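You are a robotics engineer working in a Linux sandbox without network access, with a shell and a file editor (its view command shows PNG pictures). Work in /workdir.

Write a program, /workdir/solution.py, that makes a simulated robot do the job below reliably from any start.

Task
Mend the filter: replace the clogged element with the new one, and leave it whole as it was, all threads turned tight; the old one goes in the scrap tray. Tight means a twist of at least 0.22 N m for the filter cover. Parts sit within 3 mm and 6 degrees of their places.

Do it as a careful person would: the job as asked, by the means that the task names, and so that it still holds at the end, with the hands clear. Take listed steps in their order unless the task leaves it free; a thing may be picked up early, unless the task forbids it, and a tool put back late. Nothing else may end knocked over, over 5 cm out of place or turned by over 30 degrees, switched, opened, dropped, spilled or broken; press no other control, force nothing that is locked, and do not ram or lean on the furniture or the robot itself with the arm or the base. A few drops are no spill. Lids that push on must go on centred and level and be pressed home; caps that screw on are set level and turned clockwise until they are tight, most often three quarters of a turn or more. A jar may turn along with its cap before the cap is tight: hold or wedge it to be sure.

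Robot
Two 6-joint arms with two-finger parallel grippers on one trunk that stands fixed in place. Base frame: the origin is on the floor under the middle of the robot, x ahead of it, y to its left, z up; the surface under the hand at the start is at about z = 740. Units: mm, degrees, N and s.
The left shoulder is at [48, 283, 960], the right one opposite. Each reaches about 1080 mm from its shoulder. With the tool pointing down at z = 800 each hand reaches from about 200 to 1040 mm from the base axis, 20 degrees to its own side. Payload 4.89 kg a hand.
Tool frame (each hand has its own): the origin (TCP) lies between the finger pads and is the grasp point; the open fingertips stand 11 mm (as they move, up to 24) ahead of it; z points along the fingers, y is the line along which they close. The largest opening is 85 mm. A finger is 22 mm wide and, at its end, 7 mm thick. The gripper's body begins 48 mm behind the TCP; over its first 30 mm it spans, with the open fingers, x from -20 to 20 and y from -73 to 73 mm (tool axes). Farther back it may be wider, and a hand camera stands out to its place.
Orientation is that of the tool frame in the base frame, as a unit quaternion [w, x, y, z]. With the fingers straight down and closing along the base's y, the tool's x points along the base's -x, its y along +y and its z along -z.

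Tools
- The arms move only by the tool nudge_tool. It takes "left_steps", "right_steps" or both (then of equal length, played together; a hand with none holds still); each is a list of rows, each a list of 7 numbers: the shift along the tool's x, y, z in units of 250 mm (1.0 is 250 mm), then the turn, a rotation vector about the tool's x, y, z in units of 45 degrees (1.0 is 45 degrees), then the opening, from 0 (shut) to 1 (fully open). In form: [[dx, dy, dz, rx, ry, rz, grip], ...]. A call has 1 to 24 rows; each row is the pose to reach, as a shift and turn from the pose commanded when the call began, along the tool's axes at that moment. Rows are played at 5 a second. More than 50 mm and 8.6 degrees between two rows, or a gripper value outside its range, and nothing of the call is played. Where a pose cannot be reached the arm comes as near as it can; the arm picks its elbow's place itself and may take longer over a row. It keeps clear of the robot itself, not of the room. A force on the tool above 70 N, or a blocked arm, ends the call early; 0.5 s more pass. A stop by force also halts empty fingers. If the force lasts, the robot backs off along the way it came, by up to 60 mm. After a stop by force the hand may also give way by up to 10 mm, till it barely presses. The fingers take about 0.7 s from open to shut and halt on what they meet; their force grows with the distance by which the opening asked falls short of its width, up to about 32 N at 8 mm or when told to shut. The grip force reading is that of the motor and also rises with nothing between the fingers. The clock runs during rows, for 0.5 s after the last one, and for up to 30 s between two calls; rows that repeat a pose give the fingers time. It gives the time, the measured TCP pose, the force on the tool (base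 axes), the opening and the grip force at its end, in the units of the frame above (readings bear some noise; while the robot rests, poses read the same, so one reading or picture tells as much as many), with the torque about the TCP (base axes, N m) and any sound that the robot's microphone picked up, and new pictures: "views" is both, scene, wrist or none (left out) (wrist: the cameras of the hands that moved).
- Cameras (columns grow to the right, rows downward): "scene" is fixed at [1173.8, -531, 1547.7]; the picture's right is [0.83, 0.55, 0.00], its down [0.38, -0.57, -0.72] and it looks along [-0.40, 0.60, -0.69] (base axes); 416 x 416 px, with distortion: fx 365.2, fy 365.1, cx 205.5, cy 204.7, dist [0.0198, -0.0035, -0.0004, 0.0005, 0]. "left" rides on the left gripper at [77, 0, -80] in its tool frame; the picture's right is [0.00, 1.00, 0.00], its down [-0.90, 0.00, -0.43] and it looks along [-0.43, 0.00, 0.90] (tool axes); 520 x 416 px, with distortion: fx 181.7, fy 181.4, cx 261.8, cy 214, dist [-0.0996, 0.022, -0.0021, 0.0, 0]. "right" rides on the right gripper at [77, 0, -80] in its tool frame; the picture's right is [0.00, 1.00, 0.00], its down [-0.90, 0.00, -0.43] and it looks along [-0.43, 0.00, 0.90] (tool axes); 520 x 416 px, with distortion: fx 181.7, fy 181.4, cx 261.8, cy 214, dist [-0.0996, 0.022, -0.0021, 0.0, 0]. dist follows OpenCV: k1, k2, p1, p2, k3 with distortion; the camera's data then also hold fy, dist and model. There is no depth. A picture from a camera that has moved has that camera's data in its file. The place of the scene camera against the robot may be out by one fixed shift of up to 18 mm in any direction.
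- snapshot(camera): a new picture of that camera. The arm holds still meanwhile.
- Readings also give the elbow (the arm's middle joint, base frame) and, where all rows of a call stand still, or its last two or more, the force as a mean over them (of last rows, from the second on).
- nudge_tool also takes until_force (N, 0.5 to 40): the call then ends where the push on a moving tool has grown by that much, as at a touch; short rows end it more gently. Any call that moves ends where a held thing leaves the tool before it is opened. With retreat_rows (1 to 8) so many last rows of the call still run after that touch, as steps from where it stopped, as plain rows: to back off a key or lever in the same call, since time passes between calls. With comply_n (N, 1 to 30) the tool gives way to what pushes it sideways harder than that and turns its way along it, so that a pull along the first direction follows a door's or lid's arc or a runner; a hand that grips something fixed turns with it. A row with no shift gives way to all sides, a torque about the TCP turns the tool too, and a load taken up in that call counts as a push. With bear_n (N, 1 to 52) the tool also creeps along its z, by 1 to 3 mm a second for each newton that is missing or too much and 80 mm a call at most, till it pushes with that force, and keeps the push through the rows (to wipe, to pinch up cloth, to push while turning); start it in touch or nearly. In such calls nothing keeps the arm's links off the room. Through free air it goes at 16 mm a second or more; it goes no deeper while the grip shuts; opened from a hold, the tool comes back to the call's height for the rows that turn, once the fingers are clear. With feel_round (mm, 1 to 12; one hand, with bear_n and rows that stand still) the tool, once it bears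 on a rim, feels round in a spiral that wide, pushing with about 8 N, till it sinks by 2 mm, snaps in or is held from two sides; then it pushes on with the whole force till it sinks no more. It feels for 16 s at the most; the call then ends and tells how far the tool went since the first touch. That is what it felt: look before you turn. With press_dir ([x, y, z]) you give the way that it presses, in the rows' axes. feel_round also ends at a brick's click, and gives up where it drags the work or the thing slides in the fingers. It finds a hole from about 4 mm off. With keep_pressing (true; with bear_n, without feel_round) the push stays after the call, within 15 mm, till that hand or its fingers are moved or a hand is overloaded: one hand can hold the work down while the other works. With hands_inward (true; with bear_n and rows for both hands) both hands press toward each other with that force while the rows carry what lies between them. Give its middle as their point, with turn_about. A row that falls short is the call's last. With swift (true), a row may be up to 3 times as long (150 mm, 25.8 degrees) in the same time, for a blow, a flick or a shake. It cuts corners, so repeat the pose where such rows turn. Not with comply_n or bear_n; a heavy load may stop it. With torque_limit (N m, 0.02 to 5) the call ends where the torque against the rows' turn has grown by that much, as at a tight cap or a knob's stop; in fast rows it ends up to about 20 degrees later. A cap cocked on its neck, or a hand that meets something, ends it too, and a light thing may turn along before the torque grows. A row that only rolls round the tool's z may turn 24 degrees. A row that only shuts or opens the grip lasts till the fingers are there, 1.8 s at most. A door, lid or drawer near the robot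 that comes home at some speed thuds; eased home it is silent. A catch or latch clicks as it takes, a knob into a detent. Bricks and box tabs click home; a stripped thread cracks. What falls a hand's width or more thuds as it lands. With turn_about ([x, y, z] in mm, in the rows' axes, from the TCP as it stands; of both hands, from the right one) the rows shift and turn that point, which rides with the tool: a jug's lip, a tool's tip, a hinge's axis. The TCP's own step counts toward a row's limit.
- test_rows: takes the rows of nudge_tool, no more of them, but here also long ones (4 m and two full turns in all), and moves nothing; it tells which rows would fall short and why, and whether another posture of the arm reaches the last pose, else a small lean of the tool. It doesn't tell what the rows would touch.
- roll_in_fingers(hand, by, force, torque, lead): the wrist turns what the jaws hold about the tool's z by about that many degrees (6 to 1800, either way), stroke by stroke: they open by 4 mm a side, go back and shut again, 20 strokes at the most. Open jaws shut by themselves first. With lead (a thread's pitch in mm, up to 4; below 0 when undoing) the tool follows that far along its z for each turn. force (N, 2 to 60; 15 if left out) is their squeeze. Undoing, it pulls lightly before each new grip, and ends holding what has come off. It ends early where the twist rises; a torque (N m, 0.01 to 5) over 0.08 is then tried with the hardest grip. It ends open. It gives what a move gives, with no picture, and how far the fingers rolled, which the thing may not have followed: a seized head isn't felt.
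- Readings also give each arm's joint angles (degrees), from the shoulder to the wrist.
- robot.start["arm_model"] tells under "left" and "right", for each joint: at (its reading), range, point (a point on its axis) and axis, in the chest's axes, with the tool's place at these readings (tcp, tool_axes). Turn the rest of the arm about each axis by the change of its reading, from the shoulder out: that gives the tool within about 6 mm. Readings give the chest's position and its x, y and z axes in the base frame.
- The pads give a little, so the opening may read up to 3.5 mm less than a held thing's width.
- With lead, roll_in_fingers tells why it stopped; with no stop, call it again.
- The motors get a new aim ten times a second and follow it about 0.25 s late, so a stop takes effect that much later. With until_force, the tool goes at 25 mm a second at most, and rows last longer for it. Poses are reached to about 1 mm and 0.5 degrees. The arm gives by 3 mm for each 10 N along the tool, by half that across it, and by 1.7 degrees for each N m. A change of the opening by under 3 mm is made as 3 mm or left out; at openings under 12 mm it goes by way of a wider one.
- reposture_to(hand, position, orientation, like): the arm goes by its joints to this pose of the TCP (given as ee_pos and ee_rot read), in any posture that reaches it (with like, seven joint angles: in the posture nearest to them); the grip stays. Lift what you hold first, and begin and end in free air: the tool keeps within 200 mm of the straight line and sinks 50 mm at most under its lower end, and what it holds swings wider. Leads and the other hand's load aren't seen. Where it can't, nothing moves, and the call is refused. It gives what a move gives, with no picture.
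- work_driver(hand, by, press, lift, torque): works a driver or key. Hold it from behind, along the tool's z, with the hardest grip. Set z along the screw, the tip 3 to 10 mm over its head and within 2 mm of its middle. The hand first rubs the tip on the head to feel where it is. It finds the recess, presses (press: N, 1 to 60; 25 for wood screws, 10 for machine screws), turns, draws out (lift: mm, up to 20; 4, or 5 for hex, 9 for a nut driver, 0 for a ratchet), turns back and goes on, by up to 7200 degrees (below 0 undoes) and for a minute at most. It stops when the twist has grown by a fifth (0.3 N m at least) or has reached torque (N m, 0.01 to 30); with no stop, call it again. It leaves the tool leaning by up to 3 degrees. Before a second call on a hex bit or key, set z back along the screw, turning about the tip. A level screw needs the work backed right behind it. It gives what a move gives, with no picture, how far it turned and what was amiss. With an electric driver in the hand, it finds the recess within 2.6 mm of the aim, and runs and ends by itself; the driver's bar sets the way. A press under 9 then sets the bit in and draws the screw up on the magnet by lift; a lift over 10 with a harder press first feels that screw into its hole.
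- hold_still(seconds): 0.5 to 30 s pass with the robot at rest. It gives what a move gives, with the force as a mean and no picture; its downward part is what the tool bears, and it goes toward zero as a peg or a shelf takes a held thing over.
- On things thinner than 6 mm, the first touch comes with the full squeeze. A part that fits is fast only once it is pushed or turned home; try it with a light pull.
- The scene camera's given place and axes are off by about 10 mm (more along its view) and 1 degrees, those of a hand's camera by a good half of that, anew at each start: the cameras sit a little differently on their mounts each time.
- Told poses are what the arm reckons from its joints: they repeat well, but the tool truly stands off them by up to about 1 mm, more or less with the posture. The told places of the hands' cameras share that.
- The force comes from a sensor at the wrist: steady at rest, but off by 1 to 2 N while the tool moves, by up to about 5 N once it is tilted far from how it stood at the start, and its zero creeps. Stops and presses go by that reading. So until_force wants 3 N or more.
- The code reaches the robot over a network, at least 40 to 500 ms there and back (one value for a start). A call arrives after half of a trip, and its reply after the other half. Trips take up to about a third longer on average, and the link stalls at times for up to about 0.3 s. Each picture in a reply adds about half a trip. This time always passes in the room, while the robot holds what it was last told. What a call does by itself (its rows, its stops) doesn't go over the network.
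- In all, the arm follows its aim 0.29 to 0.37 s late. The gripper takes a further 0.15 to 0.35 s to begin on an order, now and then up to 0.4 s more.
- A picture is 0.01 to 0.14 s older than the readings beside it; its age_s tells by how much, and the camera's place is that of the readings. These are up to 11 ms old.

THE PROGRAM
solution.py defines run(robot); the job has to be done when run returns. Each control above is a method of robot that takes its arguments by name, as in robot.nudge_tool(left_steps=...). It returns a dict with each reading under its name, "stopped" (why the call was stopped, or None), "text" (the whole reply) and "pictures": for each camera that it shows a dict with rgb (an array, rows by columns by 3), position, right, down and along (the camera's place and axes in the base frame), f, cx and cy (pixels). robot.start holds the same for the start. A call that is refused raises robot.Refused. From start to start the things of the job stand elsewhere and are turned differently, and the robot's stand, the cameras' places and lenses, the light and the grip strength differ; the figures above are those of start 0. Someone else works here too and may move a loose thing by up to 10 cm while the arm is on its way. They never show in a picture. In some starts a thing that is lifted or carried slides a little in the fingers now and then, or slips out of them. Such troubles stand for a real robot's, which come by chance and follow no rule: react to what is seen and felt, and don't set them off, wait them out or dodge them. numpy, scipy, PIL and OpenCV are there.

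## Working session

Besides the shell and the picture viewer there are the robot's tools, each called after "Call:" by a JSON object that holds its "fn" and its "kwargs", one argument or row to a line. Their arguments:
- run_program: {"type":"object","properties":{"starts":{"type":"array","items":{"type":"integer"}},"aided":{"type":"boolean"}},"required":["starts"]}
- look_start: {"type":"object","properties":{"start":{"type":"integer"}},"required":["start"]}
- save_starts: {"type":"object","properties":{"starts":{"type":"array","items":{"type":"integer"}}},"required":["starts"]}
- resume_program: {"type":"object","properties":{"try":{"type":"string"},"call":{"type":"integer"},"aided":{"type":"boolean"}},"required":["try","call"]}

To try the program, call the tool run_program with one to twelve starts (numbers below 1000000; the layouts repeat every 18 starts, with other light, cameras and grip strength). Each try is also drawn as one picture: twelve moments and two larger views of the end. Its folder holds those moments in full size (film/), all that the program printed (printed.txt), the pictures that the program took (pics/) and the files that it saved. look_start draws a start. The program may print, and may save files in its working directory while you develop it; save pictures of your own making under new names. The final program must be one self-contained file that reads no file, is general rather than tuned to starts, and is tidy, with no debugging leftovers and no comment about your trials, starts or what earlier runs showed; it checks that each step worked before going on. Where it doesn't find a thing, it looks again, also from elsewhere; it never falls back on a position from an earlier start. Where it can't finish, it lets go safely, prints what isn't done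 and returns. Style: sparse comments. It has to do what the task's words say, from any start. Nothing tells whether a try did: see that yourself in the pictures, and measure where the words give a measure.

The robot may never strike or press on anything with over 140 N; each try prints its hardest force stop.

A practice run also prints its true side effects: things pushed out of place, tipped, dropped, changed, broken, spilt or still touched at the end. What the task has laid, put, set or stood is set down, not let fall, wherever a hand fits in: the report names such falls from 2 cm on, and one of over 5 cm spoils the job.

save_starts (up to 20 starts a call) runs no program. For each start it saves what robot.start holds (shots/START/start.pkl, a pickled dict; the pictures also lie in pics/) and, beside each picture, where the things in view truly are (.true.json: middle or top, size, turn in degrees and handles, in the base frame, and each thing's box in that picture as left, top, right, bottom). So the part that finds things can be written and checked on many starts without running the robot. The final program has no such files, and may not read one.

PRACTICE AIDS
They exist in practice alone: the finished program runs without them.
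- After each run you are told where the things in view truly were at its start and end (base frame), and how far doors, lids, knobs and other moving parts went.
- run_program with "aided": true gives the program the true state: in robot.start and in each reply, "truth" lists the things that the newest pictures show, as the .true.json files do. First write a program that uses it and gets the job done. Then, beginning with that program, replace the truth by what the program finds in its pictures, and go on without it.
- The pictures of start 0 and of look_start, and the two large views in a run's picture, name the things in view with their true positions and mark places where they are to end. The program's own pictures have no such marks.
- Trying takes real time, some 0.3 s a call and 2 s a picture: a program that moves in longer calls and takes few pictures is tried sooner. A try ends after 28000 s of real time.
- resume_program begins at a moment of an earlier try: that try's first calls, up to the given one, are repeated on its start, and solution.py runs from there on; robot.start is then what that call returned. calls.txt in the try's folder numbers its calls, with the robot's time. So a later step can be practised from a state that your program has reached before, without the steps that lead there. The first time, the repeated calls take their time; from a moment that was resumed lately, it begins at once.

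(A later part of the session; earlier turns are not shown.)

```bash
mkdir -p /workdir/dev/src && cd /workdir && cat > dev/src/00_head.py <<'EOF'
"""Replace the element of the return filter: cover, valve with spring and old element out; new element, valve, spring and cover in."""
import itertools

import cv2
import numpy as np
from scipy.optimize import least_squares
from scipy.spatial.transform import Rotation

TABLE = 740.0
UP = np.array([0.0, 0.0, 1.0])
SIDES = ('left', 'right')


class Failed(Exception):
    pass


class Dropped(Exception):
    pass


def wrap(deg):
    return (deg + 180.0) % 360.0 - 180.0


def heading(v):
    return np.degrees(np.arctan2(v[..., 1], v[..., 0]))


def direction(yaw, tilt=90.0):
    yaw, tilt = np.broadcast_arrays(np.radians(yaw), np.radians(tilt))
    return np.stack([np.cos(yaw) * np.sin(tilt), np.sin(yaw) * np.sin(tilt), np.cos(tilt)], -1)


def unit(v):
    return v / np.maximum(np.linalg.norm(v, axis=-1, keepdims=True), 1e-9)


def at(xy, z):
    return np.array([xy[0], xy[1], z], float)


def spin(yaw):
    return np.stack([direction(yaw), direction(yaw + 90.0), direction(yaw, 0.0)], -1)


def tool_axes(pose):
    """A pose is (x, y, z, yaw, lean): the jaws close level, and a positive lean points the fingers away from the camera."""
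    yaw, lean = pose[..., 3], pose[..., 4]
    return np.stack([direction(yaw, 270.0 - lean), direction(yaw + 90.0), direction(yaw, 180.0 - lean)], -1)


def tip_reach(width):
    return np.sqrt(57.05 ** 2 - (width / 2 - 5.0) ** 2) - 32.5
EOF
cat > dev/src/20_arm.py <<'EOF'


# ---------------------------------------------------------------- reach and clearance

class Arm:
    """Closed-form kinematics of one arm, elbow up."""

    def __init__(self, start, side):
        model = start['arm_model'][side]
        point = np.array(model['point']) + start['chest position']
        across = np.array(model['axis'][1])
        self.base, self.range = point[0], np.array(model['range'])[[0, 1, 3, 4, 5, 6]]
        self.sign = 1.0 if side == 'right' else -1.0
        span = lambda i, j: np.linalg.norm(np.cross(point[j] - point[i], across))
        offset = lambda i: abs((point[i] - point[0]) @ across)
        self.upper, self.fore = span(1, 3), span(3, 4)
        self.shifts = offset(1), offset(4), offset(5)
        tcp = np.array(model['tcp']) + start['chest position']
        self.wrist = (tcp - point[5]) @ np.array(model['axis'][5]) * -self.sign
        self.tool = abs((tcp - point[5]) @ np.array(model['axis'][6]))

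    def solve(self, poses):
        """Joint angles, whether they are within reach, and the arm's corner points."""
        axes = tool_axes(poses)
        x, z = axes[..., 0], axes[..., 2]
        last = poses[:, :3] - self.tool * z
        rel = last - self.base
        swing = heading(rel) - self.sign * np.degrees(np.arcsin(np.clip(self.shifts[2] / np.hypot(rel[:, 0], rel[:, 1]), 0, 1)))
        out, inward = direction(swing), direction(swing + 90.0 * self.sign)
        link = unit(np.cross(z, inward)) * self.sign
        middle = last - self.wrist * link
        r, h = ((middle - self.base) * out).sum(1), middle[:, 2] - self.base[2]
        cosine = (r * r + h * h - self.upper ** 2 - self.fore ** 2) / (2 * self.upper * self.fore)
        bend = np.arccos(np.clip(cosine, -1, 1))
        lift = np.degrees(np.arctan2(r, h) - np.arctan2(self.fore * np.sin(bend), self.upper + self.fore * np.cos(bend)))
        pitch = np.degrees(np.arctan2((link * out).sum(1), link[:, 2]))
        tilt = np.degrees(np.arccos(np.clip(-(z * inward).sum(1), -1, 1)))
        roll = np.degrees(np.arctan2((np.cross(x, link) * z).sum(1), -(x * link).sum(1))) * self.sign
        joints = np.stack([swing * self.sign, lift, np.degrees(bend), lift + np.degrees(bend) - pitch + 90.0, tilt, roll], 1)
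        ok = ((joints > self.range[:, 0] + 4) & (joints < self.range[:, 1] - 4)).all(1)
        ok &= (joints[:, 2] > 14) & (np.abs(tilt - 90) < 65) & (r > 200)
        elbow = self.base + self.upper * direction(swing, lift)
        corners = [self.base + self.shifts[0] * inward, elbow + self.shifts[0] * inward, elbow + self.shifts[1] * inward,
                   middle - (self.shifts[2] - self.shifts[1]) * inward, middle, last, poses[:, :3] - 110.0 * z]
        return joints, ok, corners

    @staticmethod
    def balls(corners):
        points, radii = [], []
        for a, b, count, radius in zip(corners, corners[1:], (12, 4, 16, 5, 4, 5), (54, 60, 41, 44, 44, 42)):
            points.append(a[:, None] + np.linspace(0, 1, count)[:, None] * (b - a)[:, None])
            radii += [radius] * count
        return np.concatenate(points, 1), np.array(radii, float)
EOF
cat > dev/t_arm.py <<'EOF'
import pickle,re,glob
src=''.join(open('dev/src/'+f).read() for f in ['00_head.py','20_arm.py']); exec(src)
np.set_printoptions(precision=1,suppress=True,linewidth=160)
for i in [0,4,7]:
    st=pickle.load(open(f'shots/{i}/start.pkl','rb'))
    for s in SIDES:
        a=Arm(st,s); print(s,np.array([a.upper,a.fore,*a.shifts,a.wrist,a.tool]),a.base)
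        j,ok,c=a.solve(np.array([[*st[s+'_ee_pos'],0,0.]])); print(j,ok,st[s+'_joint angles'],c[2],st[s+'_elbow'])
st=pickle.load(open(f'shots/4/start.pkl','rb'))
for s,p,q in [('right',[800.3,-160.4,900.7,80,30],[0.4, 40.3, 0.0, 78.0, 124.5, 60.3, -77.8]),('right',[770.3,15.1,864.8,80,40],[11.9, 47.4, 0.0, 78.0, 142.6, 53.2, -62.2]),('left',[769.9,60.5,873,131.3,0],[17.3, 48.3, 0.0, 60.5, 107.9, 90.5, 148.6]),('right',[769.8, 59.3, 959.8,0,0],[25.0, 56.2, 0.0, 33.1, 89.5, 90.0, 24.7])]:
    print(Arm(st,s).solve(np.array([p],float))[0],q)
EOF
python3 dev/t_arm.py
```

```text
left [425.  392.  138.    7.1 134.  100.  242.1] [ 59.9 420.  960. ]
[[ 4.9 -4.8 95.6 90.8 90.   4.9]] [ True] [4.9, -4.8, 0.0, 95.6, 90.7, 90.0, 4.9] [[  23.8  416.  1383.5]] [23.9, 415.9, 1384.1]
right [425. 392. 138.   7. 134. 100. 242.] [  59.9 -420.   960. ]
[[11.4  1.6 89.6 91.2 90.  11.4]] [ True] [11.4, 1.7, 0.0, 89.5, 91.2, 90.0, 11.3] [[  70.3 -410.8 1384.8]] [71.0, -411.0, 1385.1]
left [425. 392. 138.   7. 134. 100. 242.] [ 59.9 420.  960.1]
[[  2.6  10.   92.  102.   90.    2.6]] [ True] [2.6, 10.0, 0.0, 92.0, 102.0, 90.0, 2.6] [[ 133.4  409.7 1378.6]] [133.0, 410.0, 1378.9]
right [425.  392.  138.    7.1 134.  100.  242. ] [  59.9 -420.   960.1]
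[[  9.    0.5 102.2 102.7  90.    9. ]] [ True] [9.0, 0.4, 0.0, 102.2, 102.7, 90.0, 9.0] [[  62.2 -412.5 1385.1]] [62.0, -413.1, 1385.0]
left [425.  392.  138.    7.  134.1 100.  242.1] [ 59.9 419.9 959.9]
[[ 17.7   9.4  91.5 100.9  90.   17.7]] [ True] [17.7, 9.4, 0.0, 91.6, 101.1, 89.9, 17.8] [[ 124.1  392.  1379.2]] [124.1, 392.0, 1379.0]
right [425. 392. 138.   7. 134. 100. 242.] [  59.9 -420.1  959.9]
[[-13.7   8.7  86.9  95.6  90.  -13.7]] [ True] [-13.7, 8.7, 0.0, 86.9, 95.6, 90.0, -13.7] [[ 124.2 -428.6 1380. ]] [123.9, -428.1, 1379.9]
[[  0.5  40.3  77.7 124.  119.4 -77.9]] [0.4, 40.3, 0.0, 78.0, 124.5, 60.3, -77.8]
[[ 12.   47.3  78.2 143.  126.6 -62.2]] [11.9, 47.4, 0.0, 78.0, 142.6, 53.2, -62.2]
[[ 17.2  47.8  61.7 109.5  90.  148.5]] [17.3, 48.3, 0.0, 60.5, 107.9, 90.5, 148.6]
[[25.  56.4 32.6 89.  90.  25. ]] [25.0, 56.2, 0.0, 33.1, 89.5, 90.0, 24.7]
```

```bash
cd /workdir && sed -i 's/np.clip(-(z \* inward).sum(1), -1, 1)/np.clip((z * inward).sum(1), -1, 1)/' dev/src/20_arm.py && cat > dev/rect.py <<'EOF'
import pickle,numpy as np,cv2
def proj(p,P):
    R=np.array([p['right'],p['down'],p['along']]); c=(P-p['position'])@R.T
    x,y=c[...,0]/c[...,2],c[...,1]/c[...,2]; k1,k2,p1,p2,k3=p['dist']; r2=x*x+y*y; g=1+k1*r2+k2*r2*r2
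    return np.stack([p['f']*(x*g+2*p1*x*y+p2*(r2+2*x*x))+p['cx'],p['fy']*(y*g+p1*(r2+2*y*y)+2*p2*x*y)+p['cy']],-1)
def rect(p,c,u,v,hw,hh,s,grid=10):
    a,b=np.meshgrid(np.arange(-hw,hw,1/s),np.arange(-hh,hh,1/s))
    uv=proj(p,np.array(c)+a[...,None]*u+b[...,None]*v).astype(np.float32)
    im=cv2.remap(p['rgb'],uv[...,0],uv[...,1],cv2.INTER_CUBIC)
    for gx in np.arange(-(hw//grid)*grid,hw,grid):
        for gy in np.arange(-(hh//grid)*grid,hh,grid):
            cv2.circle(im,(int((gx+hw)*s),int((gy+hh)*s)),2 if gx==0 or gy==0 else 1,(0,255,0),-1)
    return im
if __name__=='__main__':
    L=lambda f:pickle.load(open(f,'rb'))['pic']
    X,Y,Z=np.eye(3)
    a=rect(L('runs/007_start4/a8.pkl'),[770,60,746],Y,X,90,75,4)
    b=rect(L('runs/004_start4/a4.pkl'),[770,60,815],X,-Z,90,75,4)
    cv2.imwrite('pics/m.png',np.hstack([a,b])[:,:,::-1])
EOF
python3 dev/rect.py
```

```text
(no output)
```

View /workdir/pics/m.png

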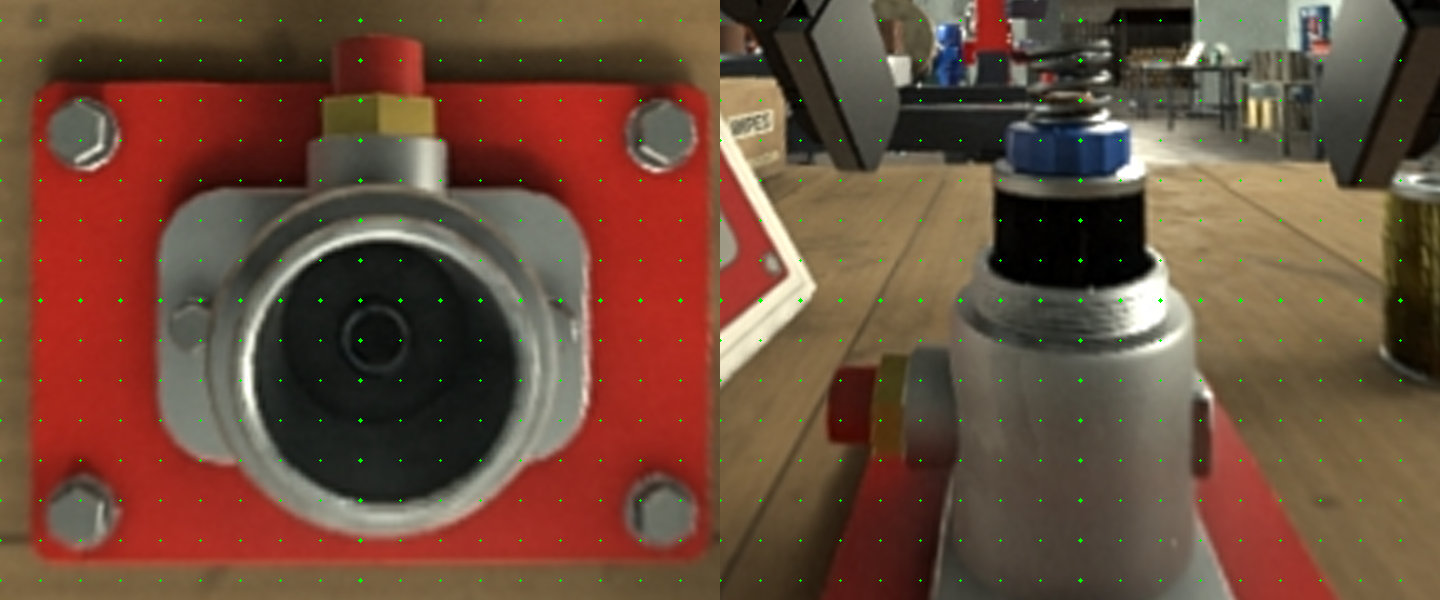

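```bash
cd /workdir && cat > dev/src/10_parts.py <<'EOF'


# ---------------------------------------------------------------- the things

class Part:
    """A round part. Sections are (radius, from, to, material) along its axis, from its middle."""

    def __init__(self, sections, width, tips, seat, mouth, rests):
        self.sections, self.width = sections, width
        self.tips = tips      # where the fingertips go in a grip from above
        self.seat = seat      # height of its middle over the table, in the whole filter
        self.mouth = mouth    # height of the highest thing that its foot has to pass on the way in
        self.rests = rests    # tilts at which it lies still
        self.half = max(s[2] for s in sections)
        self.radius = max(s[0] for s in sections)

    def height(self, tilt):
        cos, sin = np.cos(np.radians(tilt)), np.abs(np.sin(np.radians(tilt)))
        return np.max([r * sin - z * cos for r, a, b, _ in self.sections for z in (a, b)], axis=0)

    def outline(self):
        turn = np.arange(12) * 30.0
        return np.concatenate([r * direction(turn) + z * UP for r, a, b, _ in self.sections
                               for z in np.linspace(a, b, 2 + int((b - a) / 20))])


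def element(pleats):
    return Part([(19.5, -40, -37, 'steel'), (19.0, -37, 37, pleats), (19.5, 37, 40, 'steel')], 39, 18, 66, 81.5, (0, 90))


PARTS = {
    'cover': Part([(29.5, -37, 37, 'black')], 58, 0, 108, 138, (0, 90, 180)),
    'valve': Part([(7.0, -13, -5, 'blue'), (15.5, -5, 5, 'blue'), (6.0, 5, 13, 'brass')], 31, -3.5, 111, 106, (0, 42, 90, 140, 180)),
    'spring': Part([(10.5, -11, 11, 'wire')], 21, -6, 127, 124, (0, 90)),
    'old element': element('sludge'),
    'new element': element('paper'),
}
PLATE = np.array([85.0, 60.0, 6.0])
TRAY = np.array([75.0, 55.0, 32.0])
TRAY_FLOOR = 4.0
LEAFLET = np.array([[0.0, 0.0], [134.0, 265.0], [193.0, 0.0]])    # its profile: back from its foot, and up
LEAFLET_HALF = 210.0


class Pose:
    def __init__(self, centre, axis=UP):
        self.centre, self.axis = np.array(centre, float), unit(np.array(axis, float))

    @property
    def tilt(self):
        return float(np.degrees(np.arccos(np.clip(self.axis[2], -1, 1))))


def frame_of(axis):
    side = unit(np.cross(axis, [0.13, 0.99, 0.05]))
    return np.stack([side, np.cross(axis, side), axis], -1)


def placed(place, points):
    """Points given against a place (x, y, yaw) on the table, in the base frame."""
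    return np.asarray(points, float) @ spin(place[2]).T + at(place, TABLE)


def against(place, points):
    return (points - at(place, TABLE)) @ spin(place[2])


def combined(*gaps):
    gaps = np.stack(gaps)
    return np.sqrt((np.maximum(gaps, 0) ** 2).sum(0)) + np.minimum(gaps.max(0), 0)


def box_gap(p, half_x, half_y, top):
    return combined(np.abs(p[..., 0]) - half_x, np.abs(p[..., 1]) - half_y, p[..., 2] - top)


class Room:
    """What is known to stand on the table."""

    def __init__(self):
        self.filter = self.tray = self.leaflet = None
        self.parts = {}

    def seat(self, name):
        return Pose(at(self.filter, TABLE + PARTS[name].seat))

    def leaflet_gap(self, points):
        p = against(self.leaflet, points)
        flat, gaps, inside = p[..., 1:], [], True
        for a, b in zip(LEAFLET, np.roll(LEAFLET, -1, 0)):
            rel, edge = flat - a, b - a
            along = np.clip(rel @ edge / (edge @ edge), 0, 1)
            gaps.append(np.linalg.norm(rel - along[..., None] * edge, axis=-1))
            inside = inside & (rel @ [edge[1], -edge[0]] > 0)
        return combined(np.where(inside, -1, 1) * np.min(gaps, 0), np.abs(p[..., 0]) - LEAFLET_HALF)

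    def filter_gap(self, points):
        p = against(self.filter, points)
        radial = np.hypot(p[..., 0], p[..., 1])
        bolt = np.hypot(np.abs(p[..., 0]) - 72, np.abs(p[..., 1]) - 47)
        return np.min([box_gap(p, *PLATE), box_gap(p, 50, 34, 13), combined(bolt - 9, p[..., 2] - 13),
                       combined(radial - 30.5, p[..., 2] - 71), combined(radial - 25, p[..., 2] - 81.5),
                       combined(np.hypot(p[..., 0], p[..., 2] - 49) - 14, np.abs(p[..., 1] - 14) - 48)], 0)

    def tray_gap(self, points):
        p = against(self.tray, points)
        hollow = np.min([TRAY[0] - 4 - np.abs(p[..., 0]), TRAY[1] - 4 - np.abs(p[..., 1])], 0)
        return np.minimum(combined(box_gap(p, *TRAY[:2], 1e4), p[..., 2] - TRAY[2]) * (hollow <= 0)
                          + combined(hollow, p[..., 2] - TRAY[2]) * (hollow > 0), np.inf)

    def part_gap(self, name, points):
        rel = points - self.parts[name].centre
        along = rel @ self.parts[name].axis
        radial = np.sqrt(np.maximum((rel * rel).sum(-1) - along ** 2, 0))
        return np.min([combined(radial - r, a - along, along - b) for r, a, b, _ in PARTS[name].sections], 0)

    def gap(self, points, skip=()):
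        """Distance from points to the nearest thing, the table itself aside."""
        gaps = [self.part_gap(name, points) for name in self.parts if name not in skip]
        for name, gap in (('filter', self.filter_gap), ('tray', self.tray_gap)):
            if getattr(self, name) is not None and name not in skip:
                gaps.append(gap(points))
        if self.leaflet is not None:
            gaps.append(self.leaflet_gap(points) - 4)
        return np.min(gaps, 0)
EOF
python3 - <<'EOF'
import re
s=open('/workdir/dev/src/10_parts.py').read()
a=s.index("    def tray_gap"); b=s.index("    def part_gap")
s=s[:a]+'''    def tray_gap(self, points):
        p = against(self.tray, points)
        wall = np.abs(combined(np.abs(p[..., 0]) - TRAY[0] + 2, np.abs(p[..., 1]) - TRAY[1] + 2)) - 2
        return combined(wall, p[..., 2] - TRAY[2])

'''+s[b:]
open('/workdir/dev/src/10_parts.py','w').write(s)
EOF
cat >> dev/src/20_arm.py <<'EOF'


def gripper_balls(width):
    tip, balls = tip_reach(width), []
    for side in (-1, 1):
        balls += [(x, side * (width / 2 + 3.5), tip - 3.5 - back, 3.5) for x in (-7.5, 0, 7.5) for back in (0, 10, 20, 30)]
        balls += [(0, side * (width / 2 + 13), tip - 46, 13), (0, side * max(45, width / 2 + 13), -64, 19), (0, side * 22, -72, 22)]
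    balls += [(0, 0, -72, 22), (82, 0, -91, 27), (50, 0, -110, 18)]
    balls = np.array(balls, float)
    return balls[:, :3], balls[:, 3]


def clearance(arm, room, poses, width, load=(), skip=()):
    """For each pose: the room left round the arm and camera, and round the fingers and their load. Negative if out of reach."""
    poses = np.atleast_2d(poses)
    _, ok, corners = arm.solve(poses)
    arm_room, hand_room = np.full(len(poses), -99.0), np.full(len(poses), -99.0)
    if not ok.any():
        return arm_room, hand_room
    links, link_radii = arm.balls([c[ok] for c in corners])
    gaps = np.minimum(room.gap(links), links[..., 2] - TABLE)
    # Behind the leaflet's foot stand things that are not looked at: the links keep over them.
    behind = against(room.leaflet, links)[..., 1] > -20
    gaps = (np.where(behind, np.minimum(gaps, links[..., 2] - TABLE - 112), gaps) - link_radii).min(1)
    points, radii = gripper_balls(width)
    count = len(points)
    for name, pose in load:
        skin = PARTS[name].outline() @ frame_of(pose.axis).T + pose.centre
        points, radii = np.vstack([points, skin]), np.concatenate([radii, np.zeros(len(skin))])
    world = np.einsum('nij,kj->nki', tool_axes(poses[ok]), points) + poses[ok, None, :3]
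    near = room.gap(world, skip) - radii
    bulky = np.flatnonzero(radii[:count] > 15)
    arm_room[ok] = np.minimum(gaps, np.minimum(near[:, bulky], world[:, bulky, 2] - TABLE - radii[bulky]).min(1) + 3)
    hand_room[ok] = near.min(1)
    return arm_room, hand_room


def densify(corners, step, turn=8.0):
    poses = [corners[0]]
    for a, b in zip(corners, corners[1:]):
        count = int(np.ceil(max(np.linalg.norm((b - a)[:3]) / step, np.linalg.norm((b - a)[3:]) / turn, 1e-6)))
        poses += list(a + (b - a) * np.linspace(0, 1, count + 1)[1:, None])
    return np.array(poses)


def raised(pose, by):
    return pose + np.array([0, 0, by, 0, 0])


def route(arm, room, start, goal, width, load=()):
    """Corners of a short way with room to spare, or None."""
    def length(way):
        steps = np.diff(way, axis=0)
        return np.linalg.norm(steps[:, :3], axis=1).sum() + 0.5 * np.abs(steps[:, 3:]).sum() + 20 * len(way)

    low = max(start[2], goal[2])
    ways = [[start, goal]]
    for height in [low] + list(np.arange(low + 15, 1130, 20)):
        over_start, over_goal = raised(start, height - start[2]), raised(goal, height - goal[2])
        ways += [[start, over_start, goal], [start, over_goal, goal], [start, over_start, over_goal, goal]]
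    rng = np.random.default_rng(0)
    for _ in range(500):
        vias = [start + (goal - start) * share + rng.normal(size=5) * [70, 70, 50, 10, 0] * rng.uniform(0.3, 1.6)
                for share in np.sort(rng.uniform(-0.1, 1.1, rng.integers(1, 3)))]
        for via in vias:
            via[2] = max(via[2], min(start[2], goal[2])) + rng.uniform(0, 60)
            via[4] *= rng.integers(0, 2)
        ways.append([start, *vias, goal])
    ends = np.array(clearance(arm, room, np.array([start, goal]), width, load))
    ways = sorted((np.array(way) for way in ways), key=length)
    for margins in ((22, 14), (10, 6)):
        for way in ways:
            poses = densify(way, 12.0, 6.0)
            joints, ok, _ = arm.solve(poses)
            if not ok[1:].all() or np.abs(np.diff(joints, axis=0)).max() > 40:
                continue
            # Near a tight end the margin only has to grow from what it is there.
            away = np.linalg.norm(poses[:, None, :3] - [start[:3], goal[:3]], axis=2)
            need = np.minimum(np.array(margins)[:, None], (ends[:, None, :] - 0.5 + 0.15 * away).min(2))
            if (np.array(clearance(arm, room, poses, width, load)) >= need)[:, 1:].all():
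                return way
    return None
EOF
cat > dev/offline.py <<'EOF'
import pickle,json,glob,time
def truth(i):
    T={}
    for c in ['scene','left','right']:
        for t in json.load(open(f'/workdir/shots/{i}/pics/000_{c}.true.json'))['things']: T[t['name']]=t
    return T
def true_room(T):
    r=Room(); r.filter=np.array([*T['filter cover']['centre'][:2],90.])
    t=T['scrap tray']; r.tray=np.array([*t.get('centre',t.get('top'))[:2],t['yaw']])
    t=T['leaflet']; r.leaflet=np.array([*(np.array(t['centre'])-96.5*direction(t['yaw']+90.))[:2],t['yaw']])
    r.parts['new element']=Pose(T['new element']['centre']); r.parts['cover']=r.seat('cover')
    return r
EOF
cat > dev/t_plan.py <<'EOF'
for f in ['src/00_head.py','src/10_parts.py','src/20_arm.py','offline.py']: exec(open('dev/'+f).read())
np.set_printoptions(precision=0,suppress=True,linewidth=160)
for i in range(18):
    st=pickle.load(open(f'shots/{i}/start.pkl','rb')); T=truth(i); room=true_room(T); out=f'{i} F{room.filter[:2]} '
    for s in SIDES:
        a=Arm(st,s)
        j,ok,_=a.solve(np.array([[*room.filter[:2],942,0,0]])); out+=f'| {s} bend {j[0,2]:.0f} '
        E=room.parts['new element'].centre; best=None
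        for lean in [0,10,20,30,40]:
            P=np.array([[*(E+[0,0,30]-12*direction(y,180.-l)),y,l] for y in range(-180,180,15) for l in (lean,-lean)],float)
            ar,hr=clearance(a,room,P,60,skip=['new element']); k=np.argmax(np.minimum(ar,hr*3))
            if ar[k]>0: out+=f'E{lean}:{ar[k]:.0f}/{hr[k]:.0f} '
            if ar[k]>25: break
        P=np.array([[*room.tray[:2],825,y,0] for y in range(-180,180,15)],float); ar,hr=clearance(a,room,P,60); out+=f' tray {ar.max():.0f} '
    print(out)
EOF
python3 dev/t_plan.py
```

```text
0 F[870.  60.] | left bend 17 E0:54/62  tray -99 | right bend 0  tray 54 
1 F[770.  10.] | left bend 49 E0:54/61  tray -99 | right bend 46 E0:54/61  tray 54 
2 F[820.  60.] | left bend 41 E0:54/67  tray -99 | right bend 0  tray 54 
3 F[870.  60.] | left bend 17 E20:23/54 E30:38/55  tray -99 | right bend 0  tray 54 
4 F[770.  60.] | left bend 56 E0:29/112  tray -99 | right bend 35 E40:11/82  tray 54 
5 F[820.  60.] | left bend 42 E0:54/52  tray -99 | right bend 0 E0:54/52  tray 54 
6 F[770.  60.] | left bend 56 E0:54/79  tray -99 | right bend 35 E0:54/81  tray 54 
7 F[820. -90.] | left bend 0 E10:54/58  tray -99 | right bend 46 E10:33/58  tray 54 
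8 F[770.  60.] | left bend 56 E0:54/53  tray -99 | right bend 35 E10:41/40  tray 54 
9 F[820. -40.] | left bend 15 E0:54/101  tray -99 | right bend 38 E10:26/104  tray 54 
10 F[820.  60.] | left bend 42 E10:19/145 E20:54/155  tray -99 | right bend 0  tray 54 
11 F[820.  60.] | left bend 42 E0:54/52  tray -99 | right bend 0 E20:25/22  tray 54 
12 F[770.  10.] | left bend 49 E0:54/66  tray -99 | right bend 46 E0:54/66  tray 54 
13 F[870.  60.] | left bend 17 E0:54/77  tray -99 | right bend 0  tray 54 
14 F[870.  60.] | left bend 17 E0:27/51  tray -99 | right bend 0 E40:7/12  tray 54 
15 F[770. -40.] | left bend 40 E20:45/42  tray -99 | right bend 54 E10:54/70  tray 54 
16 F[820.  10.] | left bend 32 E0:54/84  tray -99 | right bend 27  tray 54 
17 F[870. 110.] | left bend 30 E0:54/72  tray -99 | right bend 0  tray 54 
```

```bash
cd /workdir && cat > dev/src/30_hand.py <<'EOF'


# ---------------------------------------------------------------- moving a hand

class Hand:
    def __init__(self, job, side):
        self.job, self.side = job, side
        self.arm = Arm(job.robot.start, side)
        self.opening = 85.0
        self.load = []
        self.home = np.array([470.0, -470.0 * self.arm.sign, 1120.0, 0.0, 0.0])

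    def read(self, key):
        return np.array(self.job.reply[self.side + '_' + key], float)

    @property
    def axes(self):
        return Rotation.from_quat(np.roll(self.read('ee_rot'), -1)).as_matrix()

    @property
    def pose(self):
        axes, joints = self.axes, self.read('joint angles')
        yaw, about = heading(axes[:, 1]) - 90.0, self.arm.sign * (joints[0] - joints[6])
        lean = np.degrees(np.arctan2(axes[:, 2] @ direction(yaw), -axes[2, 2]))
        return np.array([*self.read('ee_pos'), about + wrap(yaw - about), lean])

    @property
    def width(self):
        return float(self.read('width'))

    def facing(self, point):
        """The yaw that puts the wrist's roll in the middle of its range."""
        rel = np.asarray(point)[..., :2] - self.arm.base[:2]
        return heading(rel) - self.arm.sign * np.degrees(np.arcsin(self.arm.shifts[2] / np.linalg.norm(rel, axis=-1)))

    def play(self, rows, **options):
        """Rows of (shift in mm, turn in degrees). Tells whether a touch or a twist ended them."""
        steps = [[float(v) for v in (*np.divide(row[:3], 250), *np.divide(row[3:], 45), self.opening / 85)] for row in rows]
        try:
            self.job.reply = self.job.robot.nudge_tool(**{self.side + '_steps': steps}, **options)
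        except self.job.robot.Refused as error:
            raise Failed(f'a move was refused ({error})')
        stop = self.job.reply['stopped'] or ''
        if self.load and ('left the tool' in stop or self.opening == 0 and self.width < PARTS[self.load[0][0]].width - 6):
            raise Dropped()
        if stop and 'asked' not in stop and 'left the tool' not in stop:
            raise Bumped(stop)
        return bool(stop)

    def follow(self, corners, step=40.0, **options):
        poses, last = [], self.pose
        for corner in corners:
            poses += [last] * bool(poses) + list(densify([last, corner], step)[1:])
            last = corner
        while poses:
            batch, poses = np.array(poses[:21]), poses[21:]
            axes = self.axes
            turns = Rotation.from_matrix(axes.T @ tool_axes(batch)).as_rotvec(degrees=True)
            if self.play(np.hstack([(batch[:, :3] - self.read('ee_pos')) @ axes, turns]), **options):
                return True
        return False

    def settle(self, pose):
        for _ in range(3):
            miss = np.abs(self.pose - pose)
            if np.hypot(*miss[:2]) < 0.4 and miss[2] < 0.7 and miss[3:].max() < 0.4:
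                return
            self.follow([pose])

    def go(self, goal):
        """To a pose, round whatever is in the way."""
        way = route(self.arm, self.job.room, self.pose, goal, self.width if self.load else self.opening, self.load)
        if way is None:
            raise Bumped(f'no free way for the {self.side} hand')
        self.follow(way[1:], 22.0 if self.load else 40.0)
        if np.abs(self.pose - goal).max() > 5:
            raise Bumped(f'the {self.side} hand fell short')

    def rise(self, by):
        self.follow([raised(np.append(self.pose[:4], round(self.pose[4])), by)], 15.0)

    def grip(self, opening):
        self.opening = opening
        if opening > 0:
            self.load = []
        self.play([np.zeros(6)])
        for _ in range(3):
            if (self.width > opening - 4) if opening else self.read('grasp_force') > 12:
                break
            self.play([np.zeros(6)] * 2)

    def roll(self, angle, advance=0.0, step=8.0, **options):
        count = int(np.ceil(abs(angle) / step))
        return self.play(np.linspace(0, 1, count + 1)[1:, None] * [0, 0, advance, 0, 0, angle], **options)

    def feel(self):
        """Force and torque, averaged at rest."""
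        self.job.reply = self.job.robot.hold_still(seconds=0.5)
        return self.read('mean force'), self.read('ft_torque')

    def in_hand(self, pose):
        flat = np.array([1.0, 0.0, 1.0])
        return Pose((pose.centre - self.read('ee_pos')) @ self.axes * flat, pose.axis @ self.axes * flat)

    def in_room(self, pose):
        return Pose(self.axes @ pose.centre + self.read('ee_pos'), self.axes @ pose.axis)
EOF
python3 - <<'EOF'
s=open('/workdir/dev/src/00_head.py').read()
s=s.replace('''class Failed(Exception):
    pass


class Dropped(Exception):
    pass
''','''class Failed(Exception):
    """The job cannot go on."""


class Bumped(Exception):
    """A move did not arrive."""


class Dropped(Exception):
    """The held thing left the fingers."""
''')
open('/workdir/dev/src/00_head.py','w').write(s)
s=open('/workdir/dev/src/10_parts.py').read()
a=s.index("class Part:"); b=s.index("    def height")
s=s[:a]+'''class Part:
    """A round part. Sections are (radius, from, to, material) along its axis, from its middle."""

    def __init__(self, sections, width, grip, depth, seat, floor, mouth, rests):
        self.sections, self.width = sections, width
        self.grip, self.depth = grip, depth    # the point of its axis that is held, and how far the fingertips pass it
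        self.seat = seat      # heights over the table in the whole filter: of its middle,
        self.floor = floor    # of what the fingers must keep over,
        self.mouth = mouth    # and of what its foot must clear on the way in and out
        self.rests = rests    # tilts at which it lies still
        self.half = max(s[2] for s in sections)
        self.radius = max(s[0] for s in sections)

'''+s[b:]
s=s.replace("39, 18, 66, 81.5, (0, 90))","39, 29, 11, 66, 84, 81.5, (0, 90))")
s=s.replace("58, 0, 108, 138, (0, 90, 180))","58, 14, 14, 108, 75, 138, (0, 90, 180))")
s=s.replace("31, -3.5, 111, 106, (0, 42, 90, 140, 180))","31, 0, 9, 111, 107.5, 106,\n                  (0, 42, 90, 140, 180))")
s=s.replace("21, -6, 127, 124, (0, 90))","21, 1, 7, 127, 118, 124, (0, 90))")
open('/workdir/dev/src/10_parts.py','w').write(s)
EOF
cat > dev/src/40_plan.py <<'EOF'


# ---------------------------------------------------------------- choosing grips

LEANS = np.array([0, 10, -10, 20, -20, 30, -30, 35, -40, -50, -55, -60], float)
ROLLS = np.arange(-165.0, 166.0, 15.0)


class Goals:
    """Where a part may be set down: rows of (x, y, cost), on a ground, at a tilt, and perhaps with its axis heading one way."""

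    def __init__(self, spots, ground=TABLE, tilt=0.0, headings=None, floor=None, lift=12.0):
        self.spots, self.ground, self.tilt, self.headings = np.reshape(spots, (-1, 3)), ground, tilt, headings
        self.floor, self.lift = ground + 2 if floor is None else floor, lift


class Move:
    def __init__(self, cost, hand, pick, hover, lift, opening, place, goals):
        self.cost, self.hand, self.opening, self.goals = cost, hand, opening, goals
        self.pick, self.hover, self.lift, self.place = pick, hover, lift, place


def holding(held, centres, yaws, lean):
    """Poses of the hand that put the middle of a held part at these centres."""
    poses = np.column_stack([centres, yaws, np.full(len(yaws), lean)])
    poses[:, :3] -= tool_axes(poses) @ held.centre
    return poses


def grasp(part, tilt, lean, ends):
    """The part as it lies in the hand. Its tilt counts toward the hand's yaw; ends are (room under its middle, tilt, lean)."""
    angle = np.radians(-tilt - lean)
    axis, along = np.array([np.sin(angle), 0.0, -np.cos(angle)]), part.grip * np.cos(angle)
    depth = min([part.depth] + [(under + along * np.cos(np.radians(t)) - 11 * abs(np.sin(np.radians(l)))) / np.cos(np.radians(l))
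                                for under, t, l in ends])
    return Pose((tip_reach(part.width) - depth) * UP - along * axis, axis) if depth > -1.5 else None


def comfort(hand, room, poses, height, width, load=(), skip=()):
    """Cost of the upright stretch over each pose: infinite where something is in the way."""
    rooms = np.full((2, len(poses)), 1e3)
    for share in (0.0, 1.0, 0.5):
        alive = (rooms[0] > 6) & (rooms[1] > 0.7)
        if alive.any():
            rooms[:, alive] = np.minimum(rooms[:, alive], clearance(hand.arm, room, raised(poses[alive], share * height), width, load, skip))
    cost = 4 * np.maximum(0, 30 - rooms[0]) + 4 * np.maximum(0, 14 - rooms[1]) + 0.15 * np.abs(poses[:, 3] - hand.facing(poses))
    return np.where((rooms[0] > 6) & (rooms[1] > 0.7), cost, np.inf)


def plan_move(room, name, pose, goals, hands, leans=LEANS, seated=False, riders=()):
    """The easiest way for one hand to take a part and set it on one of the goals, or None."""
    part, best = PARTS[name], None
    upright = pose.tilt < 4
    fixed = ('filter',) + tuple(n for n in room.parts if room.holds(n))
    skip = (name, *riders)
    under = pose.centre[2] - TABLE - part.floor if seated else part.height(pose.tilt) - 2
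    foot = pose.centre[2] - part.height(pose.tilt)
    top = pose.centre[2] + part.height(180 - pose.tilt) + 14 * len(riders)
    lift = TABLE + part.mouth + 5 - foot if seated else 10.0
    middle = goals.ground + part.height(goals.tilt)
    for lean, hand, sign in itertools.product(leans, hands, (1,) if upright else (1, -1)):
        tilt = 0.0 if upright else sign * pose.tilt
        for end_tilt in {goals.tilt, -goals.tilt} | ({sign * 360 - sign * goals.tilt} if goals.tilt > 90 else set()):
            end_lean = lean + tilt - end_tilt
            cost = 1.5 * (abs(lean) + abs(end_lean)) + 2 * (max(0, lean - 25) + max(0, end_lean - 25)) + 15 * hands.index(hand)
            if not LEANS.min() - 3 <= end_lean <= LEANS.max() + 3 or best and cost > best.cost:
                continue
            held = grasp(part, tilt, lean, [(under, tilt, lean), (middle - goals.floor, end_tilt, end_lean)])
            if held is None:
                continue
            ahead = hand.facing(pose.centre)
            yaws = ahead + ROLLS if upright else np.array([ahead + wrap(heading(sign * pose.axis) - ahead)])
            picks = holding(held, np.tile(pose.centre, (len(yaws), 1)), yaws, lean)
            lowest = picks[0, 2] - tip_reach(part.width) * np.cos(np.radians(lean)) - 11 * abs(np.sin(np.radians(lean)))
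            hover = max(top + 14 - lowest, lift)
            for opening in (min(85.0, part.width + 26.0), part.width + 12.0):
                pick_cost = comfort(hand, room, picks, hover, opening, skip=skip + fixed * seated) + 30 * (opening < part.width + 20)
                if np.isfinite(pick_cost).any():
                    break
            else:
                continue
            spots = goals.spots
            if goals.headings is None:
                spots = np.repeat(spots, len(ROLLS[1::2]), 0)
                end_yaws = hand.facing(spots) + np.tile(ROLLS[1::2], len(goals.spots))
            else:
                end_yaws = hand.facing(spots) + wrap(goals.headings + 180 * (end_tilt % 360 > 180) - hand.facing(spots))
            places = holding(held, np.column_stack([spots[:, :2], np.full(len(spots), middle)]), end_yaws, end_lean)
            into_filter = goals.ground > TABLE + 20
            place_cost = spots[:, 2] + comfort(hand, room, places, max(goals.lift, 45.0), min(85.0, part.width + 18.0),
                                               [(name, held)], skip + fixed * into_filter)
            total = cost + pick_cost[:, None] + place_cost + 0.2 * np.abs(picks[:, None, 3] - places[:, 3])
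            i, j = np.unravel_index(np.argmin(total), total.shape)
            if np.isfinite(total[i, j]) and (best is None or total[i, j] < best.cost):
                best = Move(total[i, j], hand, picks[i], hover, lift, opening, places[j], goals)
                best.held, best.spot = held, spots[j]
    return best
EOF
python3 - <<'EOF'
s=open('/workdir/dev/src/10_parts.py').read()
s=s.replace('''    def leaflet_gap(self''','''    def holds(self, name):
        """Whether this part sits in its place in the filter."""
        pose = self.parts.get(name)
        return pose is not None and np.linalg.norm(pose.centre - self.seat(name).centre) < 3 and pose.tilt < 6

    def leaflet_gap(self''')
open('/workdir/dev/src/10_parts.py','w').write(s)
EOF
cat > dev/t_plan2.py <<'EOF'
for f in ['src/00_head.py','src/10_parts.py','src/20_arm.py','src/30_hand.py','src/40_plan.py','offline.py']: exec(open('dev/'+f).read())
np.set_printoptions(precision=0,suppress=True,linewidth=160)
class J: pass
for i in range(18):
    st=pickle.load(open(f'shots/{i}/start.pkl','rb')); T=truth(i); room=true_room(T)
    job=J(); job.robot=J(); job.robot.start=st; job.room=room; H=[Hand(job,s) for s in SIDES]
    del room.parts['cover']; room.parts['old element']=room.seat('old element')
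    t=time.time()
    g=Goals([[*placed(room.tray,[a,b,0])[:2],2*np.hypot(a,b)] for a in (-30,-15,0,15,30) for b in (-12,0,12)],TABLE+4,lift=40)
    m=plan_move(room,'old element',room.parts['old element'],g,H,seated=True)
    out=f'{i} scrap '+(f'{m.hand.side} {m.pick} {m.place} c{m.cost:.0f}' if m else 'None')
    # where can a lying part be stood up?
    F=room.filter
    spots=np.array([[F[0]+dx,F[1]+dy,0] for dx in range(-150,101,50) for dy in range(-400,401,100)],float)
    spots=spots[room.gap(np.column_stack([spots[:,:2],np.full(len(spots),750)]))>70]
    print(out,'%.1fs'%(time.time()-t),len(spots))
    if i in (0,3,7,17):
      for name in ['cover','spring']:
        t=time.time(); o=''
        for sp in spots[::2]:
            n=0
            for hd in range(0,360,45):
                pose=Pose(at(sp,TABLE+PARTS[name].height(90)),direction(hd))
                n+=plan_move(room,name,pose,Goals(spots[::3]),H) is not None
            o+=f'{sp[:2]-F[:2]}:{n} '
        print('   ',name,o,'%.1fs'%(time.time()-t))
EOF
timeout 550 python3 dev/t_plan2.py
```

```text
0 scrap right [868.  60. 848.   7.  10.] [ 858. -190.  826.    7.   10.] c47 0.1s 19
    cover [-150. -400.]:2 [-150.  400.]:3 [-100.  300.]:2 [ -50. -400.]:7 [-50. 300.]:4 [   0. -400.]:5 [  0. 400.]:6 [ 50. 300.]:4 [ 100. -400.]:4 [100. 400.]:4  1.8s
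    spring [-150. -400.]:2 [-150.  400.]:3 [-100.  300.]:2 [ -50. -400.]:6 [-50. 300.]:4 [   0. -400.]:6 [  0. 400.]:6 [ 50. 300.]:4 [ 100. -400.]:4 [100. 400.]:4  1.4s
1 scrap right [770.  10. 847.   7.   0.] [ 760. -240.  825.    4.    0.] c18 0.1s 22
2 scrap right [818.  60. 848.   9.  10.] [ 808. -190.  826.    7.   10.] c48 0.1s 18
3 scrap right [868.  60. 848.   7.  10.] [ 858. -190.  826.    7.   10.] c47 0.1s 23
    cover [-150. -400.]:0 [-150. -200.]:0 [-100. -400.]:0 [-100.  400.]:7 [-50. 200.]:5 [-50. 400.]:8 [  0. 200.]:4 [  0. 400.]:6 [ 50. 200.]:4 [ 50. 400.]:5 [100. 200.]:4 [100. 400.]:3  2.2s
    spring [-150. -400.]:0 [-150. -200.]:0 [-100. -400.]:0 [-100.  400.]:7 [-50. 200.]:5 [-50. 400.]:8 [  0. 200.]:5 [  0. 400.]:6 [ 50. 200.]:4 [ 50. 400.]:5 [100. 200.]:4 [100. 400.]:3  1.7s
4 scrap right [770.  60. 847.  10.   0.] [ 760. -190.  825.    8.    0.] c18 0.1s 22
5 scrap right [818.  60. 848.   9.  10.] [ 808. -190.  826.    7.   10.] c48 0.1s 24
6 scrap right [770.  60. 847.  10.   0.] [ 760. -190.  825.    8.    0.] c18 0.1s 21
7 scrap right [820. -90. 847.  -1.   0.] [ 810. -340.  825.   -4.    0.] c18 0.0s 23
    cover [-150. -400.]:6 [-150.  400.]:2 [-100.  200.]:4 [-100.  400.]:2 [-50. 200.]:4 [-50. 400.]:4 [  0. 200.]:6 [  0. 400.]:6 [ 50. 200.]:3 [ 50. 400.]:5 [100. 200.]:3 [100. 400.]:5  2.7s
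    spring [-150. -400.]:6 [-150.  400.]:2 [-100.  200.]:4 [-100.  400.]:2 [-50. 200.]:4 [-50. 400.]:4 [  0. 200.]:6 [  0. 400.]:6 [ 50. 200.]:3 [ 50. 400.]:6 [100. 200.]:3 [100. 400.]:5  2.1s
8 scrap right [770.  60. 847.  10.   0.] [ 760. -190.  825.    8.    0.] c18 0.1s 23
9 scrap right [820. -40. 847.   2.   0.] [ 810. -290.  825.   -0.    0.] c18 0.1s 19
10 scrap right [818.  60. 848.   9.  10.] [ 808. -190.  826.    7.   10.] c48 0.2s 22
11 scrap right [818.  60. 848.   9.  10.] [ 808. -190.  826.    7.   10.] c48 0.1s 21
12 scrap right [770.  10. 847.   7.   0.] [ 760. -240.  825.    4.    0.] c18 0.1s 19
13 scrap right [868.  60. 848.   7.  10.] [ 858. -190.  826.    7.   10.] c47 0.1s 19
14 scrap right [868.  60. 848.   7.  10.] [ 858. -190.  826.    7.   10.] c47 0.1s 20
15 scrap right [770. -40. 847.   4.   0.] [ 760. -290.  825.   -0.    0.] c18 0.1s 24
16 scrap right [820.  10. 847.   6.   0.] [ 810. -240.  825.    3.    0.] c18 0.1s 22
17 scrap right [864. 109. 849.  10.  20.] [ 854. -141.  827.   10.   20.] c77 0.1s 17
    cover [-150. -400.]:2 [-150.  400.]:3 [-100.  400.]:4 [-50. 400.]:4 [  0. 400.]:5 [ 50. 200.]:2 [ 50. 400.]:5 [100. 200.]:3 [100. 400.]:4  1.5s
    spring [-150. -400.]:2 [-150.  400.]:3 [-100.  400.]:4 [-50. 400.]:4 [  0. 400.]:5 [ 50. 200.]:2 [ 50. 400.]:5 [100. 200.]:3 [100. 400.]:4  1.1s
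```

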